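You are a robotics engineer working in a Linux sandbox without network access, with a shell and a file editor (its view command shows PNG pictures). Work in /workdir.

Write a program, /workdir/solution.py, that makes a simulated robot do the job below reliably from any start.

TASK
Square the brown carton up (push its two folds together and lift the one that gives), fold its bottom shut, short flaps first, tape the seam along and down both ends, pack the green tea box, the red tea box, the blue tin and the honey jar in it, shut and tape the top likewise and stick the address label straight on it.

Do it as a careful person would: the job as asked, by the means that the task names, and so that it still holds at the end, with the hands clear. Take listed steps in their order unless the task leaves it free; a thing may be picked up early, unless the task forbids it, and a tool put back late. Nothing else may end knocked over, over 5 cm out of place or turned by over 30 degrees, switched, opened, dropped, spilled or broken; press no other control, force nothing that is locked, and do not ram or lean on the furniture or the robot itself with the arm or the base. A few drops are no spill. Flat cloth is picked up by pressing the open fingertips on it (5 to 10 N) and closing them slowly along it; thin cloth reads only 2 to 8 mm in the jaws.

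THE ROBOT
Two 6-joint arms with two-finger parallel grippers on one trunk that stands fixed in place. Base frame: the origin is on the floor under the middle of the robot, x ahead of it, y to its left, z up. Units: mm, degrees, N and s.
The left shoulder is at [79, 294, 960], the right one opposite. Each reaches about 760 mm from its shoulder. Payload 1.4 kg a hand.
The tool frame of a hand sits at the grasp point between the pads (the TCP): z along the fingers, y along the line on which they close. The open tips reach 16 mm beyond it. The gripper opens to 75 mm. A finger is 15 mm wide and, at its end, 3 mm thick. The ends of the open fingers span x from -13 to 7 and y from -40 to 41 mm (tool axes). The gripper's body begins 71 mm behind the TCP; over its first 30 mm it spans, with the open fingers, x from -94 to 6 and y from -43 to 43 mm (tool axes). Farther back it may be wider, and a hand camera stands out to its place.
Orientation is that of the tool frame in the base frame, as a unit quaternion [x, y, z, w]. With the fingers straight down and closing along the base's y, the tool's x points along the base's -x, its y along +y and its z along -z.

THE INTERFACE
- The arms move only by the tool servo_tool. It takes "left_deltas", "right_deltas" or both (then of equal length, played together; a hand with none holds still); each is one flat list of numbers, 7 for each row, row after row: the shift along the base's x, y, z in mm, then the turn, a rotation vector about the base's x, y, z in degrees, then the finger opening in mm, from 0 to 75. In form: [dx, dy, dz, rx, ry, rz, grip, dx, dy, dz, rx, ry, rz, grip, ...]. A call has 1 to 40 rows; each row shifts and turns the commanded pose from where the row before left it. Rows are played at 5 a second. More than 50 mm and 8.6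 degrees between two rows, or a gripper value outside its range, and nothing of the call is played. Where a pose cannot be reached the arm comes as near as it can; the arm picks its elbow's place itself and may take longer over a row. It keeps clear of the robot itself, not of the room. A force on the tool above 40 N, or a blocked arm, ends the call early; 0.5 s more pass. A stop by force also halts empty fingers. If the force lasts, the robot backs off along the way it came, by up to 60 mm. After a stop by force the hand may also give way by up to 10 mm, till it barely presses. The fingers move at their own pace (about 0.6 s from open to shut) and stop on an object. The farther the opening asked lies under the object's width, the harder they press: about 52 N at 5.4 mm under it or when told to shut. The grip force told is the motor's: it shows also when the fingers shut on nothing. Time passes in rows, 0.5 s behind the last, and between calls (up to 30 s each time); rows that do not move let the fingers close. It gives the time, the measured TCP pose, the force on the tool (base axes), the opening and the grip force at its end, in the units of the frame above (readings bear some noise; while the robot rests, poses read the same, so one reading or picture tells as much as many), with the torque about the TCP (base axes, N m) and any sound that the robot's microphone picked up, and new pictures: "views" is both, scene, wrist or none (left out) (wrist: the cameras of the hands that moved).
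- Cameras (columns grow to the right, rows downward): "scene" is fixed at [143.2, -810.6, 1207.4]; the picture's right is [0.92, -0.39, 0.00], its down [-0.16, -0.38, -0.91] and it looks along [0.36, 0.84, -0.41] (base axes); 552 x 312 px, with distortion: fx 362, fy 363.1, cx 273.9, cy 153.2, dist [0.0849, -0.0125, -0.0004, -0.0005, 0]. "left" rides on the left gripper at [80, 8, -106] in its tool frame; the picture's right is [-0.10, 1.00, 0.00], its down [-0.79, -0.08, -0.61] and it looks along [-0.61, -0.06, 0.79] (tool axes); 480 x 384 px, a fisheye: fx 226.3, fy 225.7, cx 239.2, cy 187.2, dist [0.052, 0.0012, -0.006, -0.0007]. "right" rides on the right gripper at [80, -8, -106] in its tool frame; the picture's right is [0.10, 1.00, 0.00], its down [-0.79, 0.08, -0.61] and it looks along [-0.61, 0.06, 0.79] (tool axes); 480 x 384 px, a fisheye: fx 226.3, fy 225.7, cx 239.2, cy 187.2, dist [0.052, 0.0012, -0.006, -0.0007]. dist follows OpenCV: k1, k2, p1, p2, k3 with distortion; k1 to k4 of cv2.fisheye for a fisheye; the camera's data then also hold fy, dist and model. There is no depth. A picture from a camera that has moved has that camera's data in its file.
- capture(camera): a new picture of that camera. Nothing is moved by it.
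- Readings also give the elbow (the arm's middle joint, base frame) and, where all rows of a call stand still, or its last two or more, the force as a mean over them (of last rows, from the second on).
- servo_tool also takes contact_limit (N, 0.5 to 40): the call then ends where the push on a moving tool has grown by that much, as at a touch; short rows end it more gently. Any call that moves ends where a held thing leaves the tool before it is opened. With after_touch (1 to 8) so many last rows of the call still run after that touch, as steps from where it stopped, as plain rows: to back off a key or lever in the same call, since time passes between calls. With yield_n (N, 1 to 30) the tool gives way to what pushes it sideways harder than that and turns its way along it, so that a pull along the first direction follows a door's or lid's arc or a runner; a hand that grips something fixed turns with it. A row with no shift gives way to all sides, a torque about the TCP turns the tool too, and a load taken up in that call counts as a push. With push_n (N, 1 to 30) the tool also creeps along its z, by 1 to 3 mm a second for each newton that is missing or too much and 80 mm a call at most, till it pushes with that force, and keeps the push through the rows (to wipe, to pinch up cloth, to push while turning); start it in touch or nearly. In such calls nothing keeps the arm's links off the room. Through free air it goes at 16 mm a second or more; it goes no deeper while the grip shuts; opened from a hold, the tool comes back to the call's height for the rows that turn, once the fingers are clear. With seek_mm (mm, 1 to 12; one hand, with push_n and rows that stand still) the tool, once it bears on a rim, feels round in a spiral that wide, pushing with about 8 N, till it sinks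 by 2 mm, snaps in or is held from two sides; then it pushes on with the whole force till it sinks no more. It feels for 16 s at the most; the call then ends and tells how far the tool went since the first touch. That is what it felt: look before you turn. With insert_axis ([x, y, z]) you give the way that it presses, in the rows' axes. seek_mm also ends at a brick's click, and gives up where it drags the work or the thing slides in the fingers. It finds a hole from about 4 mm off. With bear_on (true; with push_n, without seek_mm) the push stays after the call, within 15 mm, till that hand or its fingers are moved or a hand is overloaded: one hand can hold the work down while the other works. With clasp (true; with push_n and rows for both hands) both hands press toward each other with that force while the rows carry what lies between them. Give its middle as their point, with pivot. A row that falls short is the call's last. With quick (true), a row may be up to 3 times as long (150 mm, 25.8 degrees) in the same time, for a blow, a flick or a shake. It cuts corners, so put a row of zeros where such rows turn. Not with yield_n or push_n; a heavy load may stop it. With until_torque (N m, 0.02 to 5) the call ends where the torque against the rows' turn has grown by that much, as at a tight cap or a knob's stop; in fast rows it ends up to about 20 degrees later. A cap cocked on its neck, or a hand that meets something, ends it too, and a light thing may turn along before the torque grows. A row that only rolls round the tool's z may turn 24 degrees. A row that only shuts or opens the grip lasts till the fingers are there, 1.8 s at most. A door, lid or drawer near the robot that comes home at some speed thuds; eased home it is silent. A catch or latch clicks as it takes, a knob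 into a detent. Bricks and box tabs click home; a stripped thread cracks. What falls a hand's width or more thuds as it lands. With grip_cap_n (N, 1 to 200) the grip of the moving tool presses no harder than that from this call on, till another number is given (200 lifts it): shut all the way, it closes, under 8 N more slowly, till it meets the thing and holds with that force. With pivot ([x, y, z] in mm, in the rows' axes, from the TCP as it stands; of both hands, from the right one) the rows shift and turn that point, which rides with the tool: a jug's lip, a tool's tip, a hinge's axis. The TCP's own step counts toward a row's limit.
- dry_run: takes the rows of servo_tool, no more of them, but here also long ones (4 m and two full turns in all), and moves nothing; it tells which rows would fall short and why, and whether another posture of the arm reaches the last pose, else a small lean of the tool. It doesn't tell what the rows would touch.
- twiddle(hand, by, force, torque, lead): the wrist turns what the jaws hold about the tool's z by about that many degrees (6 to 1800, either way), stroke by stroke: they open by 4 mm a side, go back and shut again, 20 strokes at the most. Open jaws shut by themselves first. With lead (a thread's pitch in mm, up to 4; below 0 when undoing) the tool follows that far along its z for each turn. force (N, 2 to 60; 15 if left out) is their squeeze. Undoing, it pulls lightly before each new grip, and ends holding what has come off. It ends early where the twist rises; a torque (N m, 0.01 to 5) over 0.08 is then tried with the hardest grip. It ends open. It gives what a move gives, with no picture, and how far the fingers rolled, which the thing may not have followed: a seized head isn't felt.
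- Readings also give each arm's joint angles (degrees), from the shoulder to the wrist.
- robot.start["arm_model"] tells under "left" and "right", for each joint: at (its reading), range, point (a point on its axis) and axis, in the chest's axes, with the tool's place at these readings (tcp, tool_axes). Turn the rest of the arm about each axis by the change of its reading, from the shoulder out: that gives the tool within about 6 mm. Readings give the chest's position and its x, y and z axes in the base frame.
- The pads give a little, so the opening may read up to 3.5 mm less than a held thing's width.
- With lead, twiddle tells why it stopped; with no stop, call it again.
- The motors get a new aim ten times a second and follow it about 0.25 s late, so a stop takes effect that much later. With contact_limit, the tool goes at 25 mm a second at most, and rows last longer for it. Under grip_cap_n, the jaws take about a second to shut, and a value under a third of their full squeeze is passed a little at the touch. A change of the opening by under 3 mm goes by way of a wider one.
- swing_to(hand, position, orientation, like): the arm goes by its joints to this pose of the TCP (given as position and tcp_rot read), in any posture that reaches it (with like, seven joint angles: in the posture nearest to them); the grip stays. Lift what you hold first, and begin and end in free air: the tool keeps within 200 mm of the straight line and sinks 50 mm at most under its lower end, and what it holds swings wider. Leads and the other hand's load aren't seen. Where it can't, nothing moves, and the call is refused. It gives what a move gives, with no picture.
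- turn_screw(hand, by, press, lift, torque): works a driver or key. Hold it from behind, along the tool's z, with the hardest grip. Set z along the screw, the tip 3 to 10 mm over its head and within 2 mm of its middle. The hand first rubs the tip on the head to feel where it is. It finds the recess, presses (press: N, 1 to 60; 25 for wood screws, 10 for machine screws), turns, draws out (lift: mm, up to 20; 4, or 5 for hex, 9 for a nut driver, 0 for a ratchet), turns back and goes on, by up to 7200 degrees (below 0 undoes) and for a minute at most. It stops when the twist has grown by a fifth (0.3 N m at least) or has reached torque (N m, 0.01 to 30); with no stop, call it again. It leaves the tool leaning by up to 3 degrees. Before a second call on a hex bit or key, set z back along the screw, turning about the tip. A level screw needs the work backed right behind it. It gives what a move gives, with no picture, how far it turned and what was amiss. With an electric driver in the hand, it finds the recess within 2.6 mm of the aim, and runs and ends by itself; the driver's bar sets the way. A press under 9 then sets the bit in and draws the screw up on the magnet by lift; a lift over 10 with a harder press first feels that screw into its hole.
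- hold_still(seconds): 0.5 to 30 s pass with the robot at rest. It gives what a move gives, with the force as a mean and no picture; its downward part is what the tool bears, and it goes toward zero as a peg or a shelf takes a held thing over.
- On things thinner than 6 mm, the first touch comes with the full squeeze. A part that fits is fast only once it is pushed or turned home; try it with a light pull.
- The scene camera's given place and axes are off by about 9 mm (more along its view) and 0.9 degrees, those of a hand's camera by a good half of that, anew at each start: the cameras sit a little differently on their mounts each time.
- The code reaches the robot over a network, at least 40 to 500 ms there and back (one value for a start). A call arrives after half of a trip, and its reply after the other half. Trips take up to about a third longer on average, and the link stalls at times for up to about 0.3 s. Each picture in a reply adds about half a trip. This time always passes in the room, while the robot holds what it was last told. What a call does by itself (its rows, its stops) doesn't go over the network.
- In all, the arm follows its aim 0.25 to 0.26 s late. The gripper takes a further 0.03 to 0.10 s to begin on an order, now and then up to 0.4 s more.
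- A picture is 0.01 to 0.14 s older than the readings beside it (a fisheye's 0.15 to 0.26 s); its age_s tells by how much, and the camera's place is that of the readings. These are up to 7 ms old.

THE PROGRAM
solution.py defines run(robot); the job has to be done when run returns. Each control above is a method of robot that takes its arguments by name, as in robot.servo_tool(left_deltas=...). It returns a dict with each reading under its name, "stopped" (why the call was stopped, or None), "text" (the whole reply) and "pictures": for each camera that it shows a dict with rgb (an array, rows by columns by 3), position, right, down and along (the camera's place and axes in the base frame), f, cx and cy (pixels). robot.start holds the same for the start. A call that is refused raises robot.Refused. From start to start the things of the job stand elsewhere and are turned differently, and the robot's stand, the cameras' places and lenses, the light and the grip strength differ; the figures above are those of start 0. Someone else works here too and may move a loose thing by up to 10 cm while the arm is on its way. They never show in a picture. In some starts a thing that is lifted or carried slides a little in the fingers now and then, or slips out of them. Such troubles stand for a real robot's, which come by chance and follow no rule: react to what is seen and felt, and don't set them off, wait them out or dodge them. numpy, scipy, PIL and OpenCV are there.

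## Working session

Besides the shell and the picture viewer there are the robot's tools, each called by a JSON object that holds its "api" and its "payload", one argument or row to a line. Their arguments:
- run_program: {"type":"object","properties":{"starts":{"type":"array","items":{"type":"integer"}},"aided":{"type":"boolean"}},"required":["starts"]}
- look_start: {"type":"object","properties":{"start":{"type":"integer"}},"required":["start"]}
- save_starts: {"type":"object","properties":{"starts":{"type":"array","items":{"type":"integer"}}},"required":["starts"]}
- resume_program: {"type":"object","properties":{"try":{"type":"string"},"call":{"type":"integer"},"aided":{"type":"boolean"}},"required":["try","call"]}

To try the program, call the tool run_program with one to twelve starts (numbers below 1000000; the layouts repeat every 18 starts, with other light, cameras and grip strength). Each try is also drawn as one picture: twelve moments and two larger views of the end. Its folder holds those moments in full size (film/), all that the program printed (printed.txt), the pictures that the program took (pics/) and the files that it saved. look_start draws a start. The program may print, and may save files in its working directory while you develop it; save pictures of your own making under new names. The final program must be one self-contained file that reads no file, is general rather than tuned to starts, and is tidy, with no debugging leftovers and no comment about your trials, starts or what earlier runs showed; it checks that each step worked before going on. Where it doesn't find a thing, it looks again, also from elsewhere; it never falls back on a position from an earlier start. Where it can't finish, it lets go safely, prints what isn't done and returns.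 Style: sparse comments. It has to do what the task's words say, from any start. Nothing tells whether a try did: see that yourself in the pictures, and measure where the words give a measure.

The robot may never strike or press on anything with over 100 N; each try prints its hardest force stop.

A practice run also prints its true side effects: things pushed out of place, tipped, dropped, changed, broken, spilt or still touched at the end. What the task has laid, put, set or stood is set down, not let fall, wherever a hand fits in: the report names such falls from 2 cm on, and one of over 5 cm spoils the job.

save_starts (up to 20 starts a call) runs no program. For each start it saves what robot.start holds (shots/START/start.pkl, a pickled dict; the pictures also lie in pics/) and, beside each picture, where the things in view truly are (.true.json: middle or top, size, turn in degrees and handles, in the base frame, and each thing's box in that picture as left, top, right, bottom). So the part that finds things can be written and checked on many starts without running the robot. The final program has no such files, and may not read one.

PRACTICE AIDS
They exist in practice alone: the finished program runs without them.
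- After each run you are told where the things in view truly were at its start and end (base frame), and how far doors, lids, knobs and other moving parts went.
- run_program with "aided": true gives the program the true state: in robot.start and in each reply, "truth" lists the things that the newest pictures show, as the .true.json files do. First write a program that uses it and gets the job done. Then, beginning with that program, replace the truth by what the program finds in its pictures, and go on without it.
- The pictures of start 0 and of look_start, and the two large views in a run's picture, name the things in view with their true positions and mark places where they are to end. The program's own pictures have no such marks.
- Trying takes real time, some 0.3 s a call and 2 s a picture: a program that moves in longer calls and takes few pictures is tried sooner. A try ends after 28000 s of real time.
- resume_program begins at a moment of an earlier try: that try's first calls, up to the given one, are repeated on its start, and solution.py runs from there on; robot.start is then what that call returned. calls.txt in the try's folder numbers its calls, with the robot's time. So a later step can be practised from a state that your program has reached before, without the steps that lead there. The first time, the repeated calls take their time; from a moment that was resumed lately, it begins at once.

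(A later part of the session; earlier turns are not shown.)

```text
truly, at the start (base frame, mm): brown carton middle [465.0, -233.0, 742.0], turned -101.0 degrees; green tea box middle [395.0, 11.0, 760.0], turned 30.0 degrees; brown carton inside top [421.0, -224.0, 818.0], turned -101.0 degrees; red tea box middle [374.0, 123.0, 760.0], turned -111.0 degrees; blue tin middle [509.0, 17.0, 760.0], turned -161.0 degrees; honey jar middle [610.0, -49.0, 760.0], turned 131.0 degrees; address label middle [686.0, 66.0, 815.0], turned -78.0 degrees; brown carton front bottom flap middle [378.0, -216.0, 742.0], turned to 0.0 degrees (shut 90.0, open 0.0); brown carton left bottom flap middle [388.0, -182.0, 748.0], turned to 0.0 degrees (shut 90.0, open 0.0); brown carton back bottom flap middle [349.0, -363.0, 751.0], turned to 0.0 degrees (shut 90.0, open 0.0); brown carton left wall middle [472.0, -198.0, 748.0], turned to 2.0 degrees (shut 90.0, open 0.0); brown carton right bottom flap middle [347.0, -398.0, 744.0], turned to -0.0 degrees (shut 90.0, open 0.0); brown carton back wall middle [437.0, -380.0, 751.0], turned to 178.0 degrees (shut 90.0, open 0.0); brown carton right wall middle [430.0, -415.0, 744.0], turned to 2.0 degrees (shut 90.0, open 0.0); brown carton left top flap middle [555.0, -214.0, 748.0], turned to 0.0 degrees (shut 90.0, open 0.0); brown carton front top flap middle [552.0, -250.0, 742.0], turned to 0.0 degrees (shut 90.0, open 0.0)
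truly, at the end (base frame, mm): brown carton middle [474.0, -134.0, 792.0], turned -55.0 degrees; address label middle [686.0, 66.0, 815.0], turned -78.0 degrees; brown carton right top flap middle [453.0, -238.0, 839.0], turned to 90.0 degrees (shut 90.0, open 0.0); brown carton back top flap middle [380.0, -200.0, 843.0], turned to 90.1 degrees (shut 90.0, open 0.0); brown carton back wall middle [348.0, -222.0, 792.0], turned to 90.1 degrees (shut 90.0, open 0.0); brown carton right wall middle [475.0, -270.0, 792.0], turned to 89.9 degrees (shut 90.0, open 0.0); brown carton front top flap middle [443.0, -156.0, 843.0], turned to 90.3 degrees (shut 90.0, open 0.0); red tape gun middle [494.0, -589.0, 769.0], turned -19.0 degrees; brown carton left top flap middle [369.0, -117.0, 838.0], turned to 92.4 degrees (shut 90.0, open 0.0); brown carton left wall middle [347.0, -86.0, 792.0], turned to 89.9 degrees (shut 90.0, open 0.0)
truly, parts that move: brown carton front bottom flap turns from 90 (shut) to 0 (open) degrees: 0 at the start, -2 to 90.3 on the way, 90 at the end; brown carton left bottom flap turns from 90 (shut) to 0 (open) degrees: 0 at the start, 0 to 152.7 on the way, 89.7 at the end; brown carton back bottom flap turns from 90 (shut) to 0 (open) degrees: 0 at the start, -7.9 to 90.3 on the way, 90 at the end; brown carton left wall turns from 90 (shut) to 0 (open) degrees: 2 at the start, 2 to 129.1 on the way, 89.9 at the end; brown carton right bottom flap turns from 90 (shut) to 0 (open) degrees: -0 at the start, -0 to 101 on the way, 89.7 at the end; brown carton back wall turns from 90 (shut) to 0 (open) degrees: 178 at the start, 50.9 to 178 on the way, 90.1 at the end; brown carton right wall turns from 90 (shut) to 0 (open) degrees: 2 at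 the start, 2 to 129.1 on the way, 89.9 at the end; brown carton left top flap turns from 90 (shut) to 0 (open) degrees: 0 at the start, 0 to 153 on the way, 92.4 at the end

start 35: the program ran to its end; ended at 1343 s after 514 calls; force stops 0; side effects: none; picture: runs/069_start35/film.png
truly, at the start (base frame, mm): brown carton middle [445.0, -169.0, 742.0], turned -72.0 degrees; green tea box middle [330.0, 68.0, 760.0], turned -24.0 degrees; brown carton inside top [402.0, -183.0, 818.0], turned -72.0 degrees; red tea box middle [361.0, 312.0, 760.0], turned -134.0 degrees; blue tin middle [437.0, 87.0, 760.0], turned -20.0 degrees; honey jar middle [574.0, 79.0, 760.0], turned 72.0 degrees; address label middle [549.0, 242.0, 815.0], turned -113.0 degrees; brown carton left bottom flap middle [353.0, -162.0, 748.0], turned to 0.0 degrees (shut 90.0, open 0.0); brown carton front bottom flap middle [360.0, -197.0, 742.0], turned to 0.0 degrees (shut 90.0, open 0.0); brown carton left wall middle [434.0, -135.0, 748.0], turned to 2.0 degrees (shut 90.0, open 0.0); brown carton left top flap middle [514.0, -109.0, 748.0], turned to 0.0 degrees (shut 90.0, open 0.0); brown carton front top flap middle [529.0, -141.0, 742.0], turned to 0.0 degrees (shut 90.0, open 0.0); brown carton back bottom flap middle [408.0, -339.0, 751.0], turned to 0.0 degrees (shut 90.0, open 0.0); brown carton back wall middle [492.0, -311.0, 751.0], turned to 178.0 degrees (shut 90.0, open 0.0); brown carton right bottom flap middle [422.0, -371.0, 744.0], turned to -0.0 degrees (shut 90.0, open 0.0); label feeder middle [573.0, 232.0, 777.0], turned -113.0 degrees
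truly, at the end (base frame, mm): brown carton middle [478.0, -137.0, 792.0], turned -55.0 degrees; green tea box middle [448.0, -148.0, 766.0], turned 120.0 degrees; brown carton inside top [414.0, -180.0, 748.0], turned -55.0 degrees; red tea box middle [390.0, -186.0, 766.0], turned 126.0 degrees; blue tin middle [495.0, -216.0, 767.0], turned -128.0 degrees; honey jar middle [437.0, -253.0, 768.0], turned -24.0 degrees; address label middle [549.0, 242.0, 815.0], turned -113.0 degrees; brown carton back top flap middle [351.0, -224.0, 881.0], turned to -0.6 degrees (shut 90.0, open 0.0); brown carton right top flap middle [478.0, -272.0, 877.0], turned to -0.0 degrees (shut 90.0, open 0.0); brown carton back wall middle [351.0, -224.0, 792.0], turned to 90.0 degrees (shut 90.0, open 0.0); brown carton right wall middle [478.0, -272.0, 792.0], turned to 90.0 degrees (shut 90.0, open 0.0); red tape gun middle [474.0, -584.0, 769.0], turned 19.0 degrees; brown carton front top flap middle [478.0, -136.0, 881.0], turned to -1.5 degrees (shut 90.0, open 0.0); brown carton right bottom flap middle [456.0, -241.0, 745.0], turned to 89.7 degrees (shut 90.0, open 0.0); brown carton back bottom flap middle [382.0, -202.0, 742.0], turned to 90.0 degrees (shut 90.0, open 0.0); brown carton left top flap middle [351.0, -88.0, 877.0], turned to 0.0 degrees (shut 90.0, open 0.0)
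truly, parts that move: brown carton left bottom flap turns from 90 (shut) to 0 (open) degrees: 0 at the start, 0 to 152.1 on the way, 89.7 at the end; brown carton front bottom flap turns from 90 (shut) to 0 (open) degrees: 0 at the start, -2.7 to 90.3 on the way, 90 at the end; brown carton left wall turns from 90 (shut) to 0 (open) degrees: 2 at the start, 2 to 130.1 on the way, 90 at the end; brown carton left top flap turns from 90 (shut) to 0 (open) degrees: 0 at the start, 0 to 0 on the way, 0 at the end; brown carton front top flap turns from 90 (shut) to 0 (open) degrees: 0 at the start, -8.8 to 1.9 on the way, -1.5 at the end; brown carton back bottom flap turns from 90 (shut) to 0 (open) degrees: 0 at the start, -10.3 to 90.3 on the way, 90 at the end; brown carton back wall turns from 90 (shut) to 0 (open) degrees: 178 at the start, 49.9 to 178 on the way, 90 at the end; brown carton right bottom flap turns from 90 (shut) to 0 (open) degrees: -0 at the start, -0 to 99.6 on the way, 89.7 at the end

start 57: the program ran to its end; ended at 1963 s after 789 calls; force stops 0; side effects: none; picture: runs/069_start57/film.png
truly, at the start (base frame, mm): brown carton middle [424.0, -136.0, 742.0], turned -66.0 degrees; green tea box middle [374.0, 121.0, 760.0], turned -60.0 degrees; brown carton inside top [383.0, -154.0, 818.0], turned -66.0 degrees; red tea box middle [573.0, 281.0, 760.0], turned -131.0 degrees; blue tin middle [476.0, 160.0, 760.0], turned 101.0 degrees; honey jar middle [478.0, 323.0, 760.0], turned 65.0 degrees; address label middle [615.0, 108.0, 815.0], turned -81.0 degrees; brown carton left bottom flap middle [332.0, -139.0, 748.0], turned to 0.0 degrees (shut 90.0, open 0.0); brown carton front bottom flap middle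 [343.0, -173.0, 742.0], turned to 0.0 degrees (shut 90.0, open 0.0); brown carton left wall middle [409.0, -104.0, 748.0], turned to 2.0 degrees (shut 90.0, open 0.0); brown carton left top flap middle [487.0, -69.0, 748.0], turned to 0.0 degrees (shut 90.0, open 0.0); brown carton front top flap middle [505.0, -99.0, 742.0], turned to 0.0 degrees (shut 90.0, open 0.0); brown carton back bottom flap middle [405.0, -309.0, 751.0], turned to 0.0 degrees (shut 90.0, open 0.0); brown carton back wall middle [486.0, -272.0, 751.0], turned to 178.0 degrees (shut 90.0, open 0.0); brown carton right bottom flap middle [423.0, -340.0, 744.0], turned to -0.0 degrees (shut 90.0, open 0.0); brown carton back top flap middle [567.0, -236.0, 751.0], turned to 0.0 degrees (shut 90.0, open 0.0)
truly, at the end (base frame, mm): brown carton middle [456.0, -138.0, 792.0], turned -53.0 degrees; address label middle [376.0, -202.0, 845.0], turned -144.0 degrees; brown carton right top flap middle [439.0, -243.0, 839.0], turned to 89.9 degrees (shut 90.0, open 0.0); brown carton back top flap middle [364.0, -207.0, 843.0], turned to 90.1 degrees (shut 90.0, open 0.0); brown carton right wall middle [462.0, -274.0, 792.0], turned to 89.9 degrees (shut 90.0, open 0.0); brown carton back wall middle [333.0, -230.0, 792.0], turned to 90.1 degrees (shut 90.0, open 0.0); red tape gun middle [526.0, -463.0, 769.0], turned 29.0 degrees; brown carton front top flap middle [426.0, -161.0, 843.0], turned to 90.2 degrees (shut 90.0, open 0.0); brown carton left top flap middle [350.0, -125.0, 837.0], turned to 93.4 degrees (shut 90.0, open 0.0); brown carton left wall middle [328.0, -95.0, 792.0], turned to 89.9 degrees (shut 90.0, open 0.0)
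truly, parts that move: brown carton left bottom flap turns from 90 (shut) to 0 (open) degrees: 0 at the start, 0 to 152.3 on the way, 89.7 at the end; brown carton front bottom flap turns from 90 (shut) to 0 (open) degrees: 0 at the start, -1.4 to 90.3 on the way, 90 at the end; brown carton left wall turns from 90 (shut) to 0 (open) degrees: 2 at the start, 2 to 133.3 on the way, 89.9 at the end; brown carton left top flap turns from 90 (shut) to 0 (open) degrees: 0 at the start, 0 to 154.6 on the way, 93.4 at the end; brown carton front top flap turns from 90 (shut) to 0 (open) degrees: 0 at the start, -9.8 to 90.3 on the way, 90.2 at the end; brown carton back bottom flap turns from 90 (shut) to 0 (open) degrees: 0 at the start, -9.6 to 90.3 on the way, 90 at the end; brown carton back wall turns from 90 (shut) to 0 (open) degrees: 178 at the start, 46.7 to 178 on the way, 90.1 at the end; brown carton right bottom flap turns from 90 (shut) to 0 (open) degrees: -0 at the start, -0 to 100.3 on the way, 89.7 at the end

start 58: the program ran to its end; ended at 2026 s after 858 calls; force stops 1, the hardest at 40 N; side effects: none; picture: runs/069_start58/film.png
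truly, at the start (base frame, mm): brown carton middle [288.0, -143.0, 742.0], turned -72.0 degrees; green tea box middle [371.0, 51.0, 760.0], turned 12.0 degrees; brown carton inside top [246.0, -156.0, 818.0], turned -72.0 degrees; red tea box middle [265.0, 202.0, 760.0], turned -172.0 degrees; blue tin middle [397.0, 150.0, 760.0], turned 157.0 degrees; honey jar middle [342.0, 324.0, 760.0], turned -33.0 degrees; address label middle [536.0, 156.0, 815.0], turned -96.0 degrees; brown carton left top flap middle [358.0, -83.0, 748.0], turned to 0.0 degrees (shut 90.0, open 0.0); brown carton left wall middle [277.0, -109.0, 748.0], turned to 2.0 degrees (shut 90.0, open 0.0); brown carton front top flap middle [373.0, -115.0, 742.0], turned to 0.0 degrees (shut 90.0, open 0.0); brown carton left bottom flap middle [197.0, -136.0, 748.0], turned to 0.0 degrees (shut 90.0, open 0.0); brown carton front bottom flap middle [204.0, -170.0, 742.0], turned to 0.0 degrees (shut 90.0, open 0.0); brown carton back top flap middle [420.0, -257.0, 751.0], turned to 0.0 degrees (shut 90.0, open 0.0); brown carton back wall middle [335.0, -285.0, 751.0], turned to 178.0 degrees (shut 90.0, open 0.0); brown carton back bottom flap middle [251.0, -313.0, 751.0], turned to 0.0 degrees (shut 90.0, open 0.0); brown carton right wall middle [346.0, -318.0, 744.0], turned to 2.0 degrees (shut 90.0, open 0.0)
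truly, at the end (base frame, mm): brown carton middle [429.0, -131.0, 792.0], turned -58.0 degrees; address label middle [346.0, -187.0, 845.0], turned -147.0 degrees; red tape gun middle [359.0, -525.0, 769.0], turned 11.0 degrees; brown carton right top flap middle [403.0, -234.0, 839.0], turned to 89.9 degrees (shut 90.0, open 0.0); brown carton back top flap middle [331.0, -193.0, 843.0], turned to 90.1 degrees (shut 90.0, open 0.0); brown carton right wall middle [424.0, -267.0, 792.0], turned to 89.9 degrees (shut 90.0, open 0.0); brown carton back wall middle [299.0, -214.0, 792.0], turned to 90.1 degrees (shut 90.0, open 0.0); brown carton front top flap middle [396.0, -152.0, 843.0], turned to 90.2 degrees (shut 90.0, open 0.0); brown carton left top flap middle [324.0, -110.0, 838.0], turned to 92.0 degrees (shut 90.0, open 0.0); brown carton left wall middle [304.0, -78.0, 792.0], turned to 89.9 degrees (shut 90.0, open 0.0); label feeder middle [561.0, 153.0, 777.0], turned -96.0 degrees
truly, parts that move: brown carton left top flap turns from 90 (shut) to 0 (open) degrees: 0 at the start, 0 to 152.4 on the way, 92 at the end; brown carton left wall turns from 90 (shut) to 0 (open) degrees: 2 at the start, 2 to 132.6 on the way, 89.9 at the end; brown carton front top flap turns from 90 (shut) to 0 (open) degrees: 0 at the start, -10.4 to 90.3 on the way, 90.2 at the end; brown carton left bottom flap turns from 90 (shut) to 0 (open) degrees: 0 at the start, 0 to 150.7 on the way, 89.7 at the end; brown carton front bottom flap turns from 90 (shut) to 0 (open) degrees: 0 at the start, -2.2 to 90.3 on the way, 90 at the end; brown carton back top flap turns from 90 (shut) to 0 (open) degrees: 0 at the start, -1.2 to 90.3 on the way, 90.1 at the end; brown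 carton back wall turns from 90 (shut) to 0 (open) degrees: 178 at the start, 47.4 to 178 on the way, 90.1 at the end; brown carton back bottom flap turns from 90 (shut) to 0 (open) degrees: 0 at the start, -9.5 to 90.3 on the way, 90 at the end

start 63: the program ran to its end; ended at 1745 s after 733 calls; force stops 1, the hardest at 40 N; side effects: none; picture: runs/069_start63/film.png
truly, at the start (base frame, mm): brown carton middle [372.0, -291.0, 742.0], turned -84.0 degrees; green tea box middle [369.0, 155.0, 760.0], turned 95.0 degrees; brown carton inside top [328.0, -296.0, 818.0], turned -84.0 degrees; red tea box middle [249.0, 121.0, 760.0], turned 86.0 degrees; blue tin middle [282.0, 29.0, 760.0], turned 179.0 degrees; honey jar middle [264.0, -61.0, 760.0], turned -51.0 degrees; address label middle [409.0, -50.0, 815.0], turned -112.0 degrees; brown carton left bottom flap middle [284.0, -266.0, 748.0], turned to 0.0 degrees (shut 90.0, open 0.0); brown carton left wall middle [368.0, -256.0, 748.0], turned to 2.0 degrees (shut 90.0, open 0.0); brown carton front bottom flap middle [284.0, -301.0, 742.0], turned to 0.0 degrees (shut 90.0, open 0.0); brown carton left top flap middle [453.0, -247.0, 748.0], turned to 0.0 degrees (shut 90.0, open 0.0); brown carton front top flap middle [460.0, -281.0, 742.0], turned to 0.0 degrees (shut 90.0, open 0.0); brown carton back bottom flap middle [301.0, -450.0, 751.0], turned to 0.0 degrees (shut 90.0, open 0.0); brown carton back wall middle [389.0, -440.0, 751.0], turned to 178.0 degrees (shut 90.0, open 0.0); label feeder middle [433.0, -60.0, 777.0], turned -112.0 degrees; brown carton right bottom flap middle [309.0, -485.0, 744.0], turned to -0.0 degrees (shut 90.0, open 0.0)
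truly, at the end (base frame, mm): brown carton middle [444.0, -232.0, 792.0], turned -62.0 degrees; address label middle [360.0, -282.0, 845.0], turned -150.0 degrees; brown carton right top flap middle [411.0, -334.0, 839.0], turned to 89.9 degrees (shut 90.0, open 0.0); brown carton back top flap middle [342.0, -287.0, 843.0], turned to 90.2 degrees (shut 90.0, open 0.0); brown carton right wall middle [428.0, -367.0, 792.0], turned to 89.8 degrees (shut 90.0, open 0.0); brown carton front top flap middle [410.0, -250.0, 843.0], turned to 90.2 degrees (shut 90.0, open 0.0); brown carton back wall middle [308.0, -305.0, 792.0], turned to 90.2 degrees (shut 90.0, open 0.0); brown carton left top flap middle [342.0, -203.0, 837.0], turned to 92.5 degrees (shut 90.0, open 0.0); red tape gun middle [346.0, -631.0, 769.0], turned 1.0 degrees; brown carton left wall middle [324.0, -170.0, 792.0], turned to 89.8 degrees (shut 90.0, open 0.0); carton leaflet middle [633.0, -369.0, 873.0], turned -91.0 degrees
truly, parts that move: brown carton left bottom flap turns from 90 (shut) to 0 (open) degrees: 0 at the start, 0 to 151.9 on the way, 89.7 at the end; brown carton left wall turns from 90 (shut) to 0 (open) degrees: 2 at the start, 2 to 130 on the way, 89.8 at the end; brown carton front bottom flap turns from 90 (shut) to 0 (open) degrees: 0 at the start, -2.3 to 90.3 on the way, 90 at the end; brown carton left top flap turns from 90 (shut) to 0 (open) degrees: 0 at the start, 0 to 153.3 on the way, 92.5 at the end; brown carton front top flap turns from 90 (shut) to 0 (open) degrees: 0 at the start, -3.2 to 90.3 on the way, 90.2 at the end; brown carton back bottom flap turns from 90 (shut) to 0 (open) degrees: 0 at the start, -7.6 to 90.3 on the way, 90 at the end;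 brown carton back wall turns from 90 (shut) to 0 (open) degrees: 178 at the start, 50 to 178 on the way, 90.2 at the end; brown carton right bottom flap turns from 90 (shut) to 0 (open) degrees: -0 at the start, -0.1 to 100.1 on the way, 89.7 at the end

start 65: the program ran to its end; ended at 1468 s after 566 calls; force stops 0; side effects: green tea on the floor; picture: runs/069_start65/film.png
truly, at the start (base frame, mm): brown carton middle [523.0, -248.0, 742.0], turned -86.0 degrees; green tea box middle [635.0, 121.0, 760.0], turned -61.0 degrees; brown carton inside top [479.0, -252.0, 818.0], turned -86.0 degrees; red tea box middle [513.0, 134.0, 760.0], turned 55.0 degrees; blue tin middle [452.0, -45.0, 760.0], turned -126.0 degrees; honey jar middle [406.0, 113.0, 760.0], turned -31.0 degrees; address label middle [583.0, -39.0, 815.0], turned -76.0 degrees; brown carton left bottom flap middle [436.0, -220.0, 748.0], turned to 0.0 degrees (shut 90.0, open 0.0); brown carton front bottom flap middle [435.0, -255.0, 742.0], turned to 0.0 degrees (shut 90.0, open 0.0); brown carton left wall middle [520.0, -213.0, 748.0], turned to 2.0 degrees (shut 90.0, open 0.0); brown carton back bottom flap middle [446.0, -405.0, 751.0], turned to 0.0 degrees (shut 90.0, open 0.0); brown carton right bottom flap middle [453.0, -439.0, 744.0], turned to -0.0 degrees (shut 90.0, open 0.0); brown carton back wall middle [535.0, -398.0, 751.0], turned to 178.0 degrees (shut 90.0, open 0.0); brown carton left top flap middle [605.0, -207.0, 748.0], turned to 0.0 degrees (shut 90.0, open 0.0); brown carton front top flap middle [612.0, -242.0, 742.0], turned to 0.0 degrees (shut 90.0, open 0.0); brown carton right wall middle [537.0, -433.0, 744.0], turned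 to 2.0 degrees (shut 90.0, open 0.0)
truly, at the end (base frame, mm): brown carton middle [518.0, -192.0, 792.0], turned -53.0 degrees; green tea box middle [491.0, 48.0, 26.0], turned -160.0 degrees; red tea box middle [436.0, -245.0, 766.0], turned -54.0 degrees; blue tin middle [537.0, -276.0, 767.0], turned -129.0 degrees; honey jar middle [480.0, -311.0, 768.0], turned -84.0 degrees; address label middle [583.0, -39.0, 815.0], turned -76.0 degrees; brown carton back top flap middle [395.0, -285.0, 881.0], turned to -1.1 degrees (shut 90.0, open 0.0); brown carton right top flap middle [524.0, -328.0, 877.0], turned to -0.2 degrees (shut 90.0, open 0.0); brown carton back wall middle [395.0, -285.0, 792.0], turned to 90.1 degrees (shut 90.0, open 0.0); brown carton left top flap middle [390.0, -150.0, 877.0], turned to 1.2 degrees (shut 90.0, open 0.0); brown carton right wall middle [524.0, -328.0, 792.0], turned to 89.9 degrees (shut 90.0, open 0.0); brown carton front top flap middle [518.0, -192.0, 881.0], turned to -1.3 degrees (shut 90.0, open 0.0); brown carton back bottom flap middle [426.0, -262.0, 742.0], turned to 90.0 degrees (shut 90.0, open 0.0); brown carton right bottom flap middle [501.0, -297.0, 745.0], turned to 89.7 degrees (shut 90.0, open 0.0); brown carton left wall middle [389.0, -149.0, 792.0], turned to 89.9 degrees (shut 90.0, open 0.0); brown carton front bottom flap middle [487.0, -215.0, 742.0], turned to 90.0 degrees (shut 90.0, open 0.0)
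truly, parts that move: brown carton left bottom flap turns from 90 (shut) to 0 (open) degrees: 0 at the start, 0 to 154 on the way, 89.8 at the end; brown carton front bottom flap turns from 90 (shut) to 0 (open) degrees: 0 at the start, -2.5 to 90.3 on the way, 90 at the end; brown carton left wall turns from 90 (shut) to 0 (open) degrees: 2 at the start, 2 to 129.1 on the way, 89.9 at the end; brown carton back bottom flap turns from 90 (shut) to 0 (open) degrees: 0 at the start, -7.8 to 90.3 on the way, 90 at the end; brown carton right bottom flap turns from 90 (shut) to 0 (open) degrees: -0 at the start, -0.1 to 98.7 on the way, 89.7 at the end; brown carton back wall turns from 90 (shut) to 0 (open) degrees: 178 at the start, 50.9 to 178 on the way, 90.1 at the end; brown carton left top flap turns from 90 (shut) to 0 (open) degrees: 0 at the start, 0 to 1.2 on the way, 1.2 at the end; brown carton front top flap turns from 90 (shut) to 0 (open) degrees: 0 at the start, -7.2 to 1.5 on the way, -1.3 at the end
```

```bash
cd /workdir && ./sum 069 && wc -l src/*.py
```

```text
12:07:34
069_start18 #767 t1977 == s14
#380 SLID green tea box [-5 -4 5] [-0 -3 4]
#405 SLID red tea box [-6 -4 11] [-7 4 10]
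#449 SLID blue tin [-4 -3 12] [-3 3 10]
#475 SLID honey jar [-7 -2 11] [-5 4 10]
069_start20 #38 t130 == s1
#80 ['stopped in row 2 (right hand): the force on the tool passed its limit at 40 N (the readings are from after the stop); the commanded pose is now the measured one']
#82 TROUBLE a move was cut short square:1290 make_room:1225 deed:1147 approach:2091 approach:657 settle:762 move:715 play:732
#146 ["left hand  (row 18: the arm would meet the robot's body; short by 6.0 mm and 5.0 degrees)"]
#148 TROUBLE a move was cut short square:1291 erect:1262 pin:1235 approach:2091 approach:656 travel:947 travel:807 move:715 play:732
#149 ["left hand  (row 1: the arm would meet the robot's body; short by 27.0 mm and 2.0 degrees)"]
#152 ["left hand  (row 1: the arm would meet the robot's body; short by 26.0 mm and 2.0 degrees)"]
069_start23 #230 t596 == s4
#258 ['heard: thud']
#259 ['stopped in row 1 (right hand): the held thing left the tool; the commanded pose is now the measured one']
#261 TROUBLE a move was cut short seal:1710 tape:1668 settle:770 move:715 play:732
#377 TROUBLE the right arm cannot reach [484 -732 829] seal:1710 tape:1644 take_gun:1561 travel:942 reach:691
#487 TROUBLE the tape gun is not where it should be seal:1710 tape:1644 take_gun:1559 drag_gun:1549 review:1013
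EXC Failed('the tape gun is not where it should be') run:2106 attempt:1961 seal:1710 tape:1644 take_gun:1559 drag_gun:1549 review:1013
069_start24 #354 t818 == s4
#92 ["left hand  (row 17: the arm would meet the robot's body; short by 4.0 mm and 1.0 degrees)"]
#94 TROUBLE a move was cut short square:1291 erect:1262 pin:1235 approach:2091 approach:656 travel:947 travel:807 move:715 play:732
#96 ["left hand  (row 1: the arm would meet the robot's body; short by 9.0 mm and 1.0 degrees)"]
#113 ['stopped in row 2 (right hand): the force on the tool passed its limit at 40 N (the readings are from after the stop); the commanded pose is now the measured one']
#115 TROUBLE a move was cut short square:1290 make_room:1225 deed:1147 approach:2091 approach:657 settle:762 move:715 play:732
#378 ['stopped in row 29 (right hand): the held thing left the tool; the commanded pose is now the measured one']
069_start28 #749 t1896 == s14
#359 SLID green tea box [-4 -5 11] [-5 2 17]
#404 SLID red tea box [-15 -3 8] [-10 -2 8]
#449 ['stopped in row 7 (left hand): the held thing left the tool; the commanded pose is now the measured one']
#451 TROUBLE a move was cut short <lambda>:1935 stow:1859 relay:1822 pick:1770 move:715 play:732
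#481 SLID honey jar [1 -5 8] [-7 2 9]
#501 SLID honey jar [0 -3 11] [1 2 11]
069_start32 #733 t1768 == s14
#381 SLID red tea box [-5 -1 19] [-3 9 18]
#427 SLID blue tin [-7 -8 14] [-3 10 14]
#443 MOVED honey jar [67 12 0]
#444 MOVED honey jar [31 5 0]
#463 SLID honey jar [-6 3 13] [-4 9 12]
#482 SLID honey jar [-8 -2 14] [-5 10 10]
069_start34 #605 t1493 == s11
#379 SLID green tea box [-19 -2 9] [-9 -7 10]
#399 SLID red tea box [2 7 10] [-6 6 13]
#445 SLID blue tin [-7 4 9] [-3 7 6]
#471 SLID honey jar [-2 2 14] [4 6 12]
#675 ['stopped in row 3 (right hand): the held thing left the tool; the commanded pose is now the measured one']
#677 TROUBLE a move was cut short seal:1710 tape:1690 leave_gun:1598 settle:762 move:715 play:732
069_start35 #458 t1212 == s10
#223 MOVED tape gun [-18 -21 1]
#350 SLID green tea box [-19 4 10] [-2 -9 15]
#374 SLID red tea box [-6 -7 12] [-7 8 18]
#419 SLID blue tin [-5 -7 16] [0 11 16]
#445 SLID honey jar [-7 -5 12] [-5 9 11]
#465 TROUBLE a flap is not in the hand shut:1440 splay:1336 deed:1202
069_start57 #789 t1963 == s14
#375 SLID green tea box [-9 -8 11] [-17 6 7]
#398 SLID red tea box [9 6 7] [6 -7 6]
#410 MOVED red tea box [-1 28 0]
#411 MOVED red tea box [-1 28 0]
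#427 SLID red tea box [-4 -6 4] [-15 7 3]
#453 SLID blue tin [3 9 8] [4 -5 7]
069_start58 #858 t2026 == s14
#109 ["right hand  (row 4: the arm would meet the robot's body; short by 4.0 mm and 1.0 degrees)"]
#111 TROUBLE a move was cut short square:1291 erect:1270 move:715 play:732
#113 ["left hand  (row 3: the arm would meet the robot's body; short by 7.0 mm and 0.0 degrees)"]
#148 ['stopped in row 2 (right hand): the force on the tool passed its limit at 40 N (the readings are from after the stop); the commanded pose is now the measured one']
#150 TROUBLE a move was cut short square:1290 make_room:1225 deed:1147 approach:2091 approach:657 settle:762 move:715 play:732
#471 SLID green tea box [1 -4 9] [-8 -13 4]
069_start63 #733 t1745 == s14
#81 ['stopped in row 2 (right hand): the force on the tool passed its limit at 40 N (the readings are from after the stop); the commanded pose is now the measured one']
#83 TROUBLE a move was cut short square:1290 make_room:1225 deed:1147 approach:2091 approach:657 settle:762 move:715 play:732
#418 SLID green tea box [-14 1 6] [-6 -2 6]
#464 SLID blue tin [2 -5 8] [-2 4 11]
#491 SLID honey jar [0 -5 10] [-2 3 11]
#604 MOVED green tea box [-14 6 0]
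069_start65 #515 t1313 == s10
#83 ['stopped in row 13 (left hand): the arm was blocked (hand on something outside); the commanded pose is now the measured one']
#85 TROUBLE a move was cut short square:1291 erect:1262 pin:1244 move:715 play:732
#118 ['stopped in row 6 (left hand): the arm was blocked (hand on something outside); the commanded pose is now the measured one']
#120 TROUBLE a move was cut short square:1291 erect:1262 pin:1237 move:715 play:732
#290 MOVED tape gun [-135 58 0]
#412 TROUBLE the left arm cannot reach [646 118 828] <lambda>:1935 stow:1859 relay:1822 pick:1770 <lambda>:1755 __call__:639 reach:691
   124 src/body.py
   202 src/cam.py
   425 src/carton.py
   123 src/dev.py
   191 src/find.py
    59 src/job.py
   118 src/kin.py
    15 src/main.py
   186 src/pack.py
   262 src/rig.py
   169 src/rig0.py
   151 src/shape.py
   251 src/tape.py
  2276 total
```

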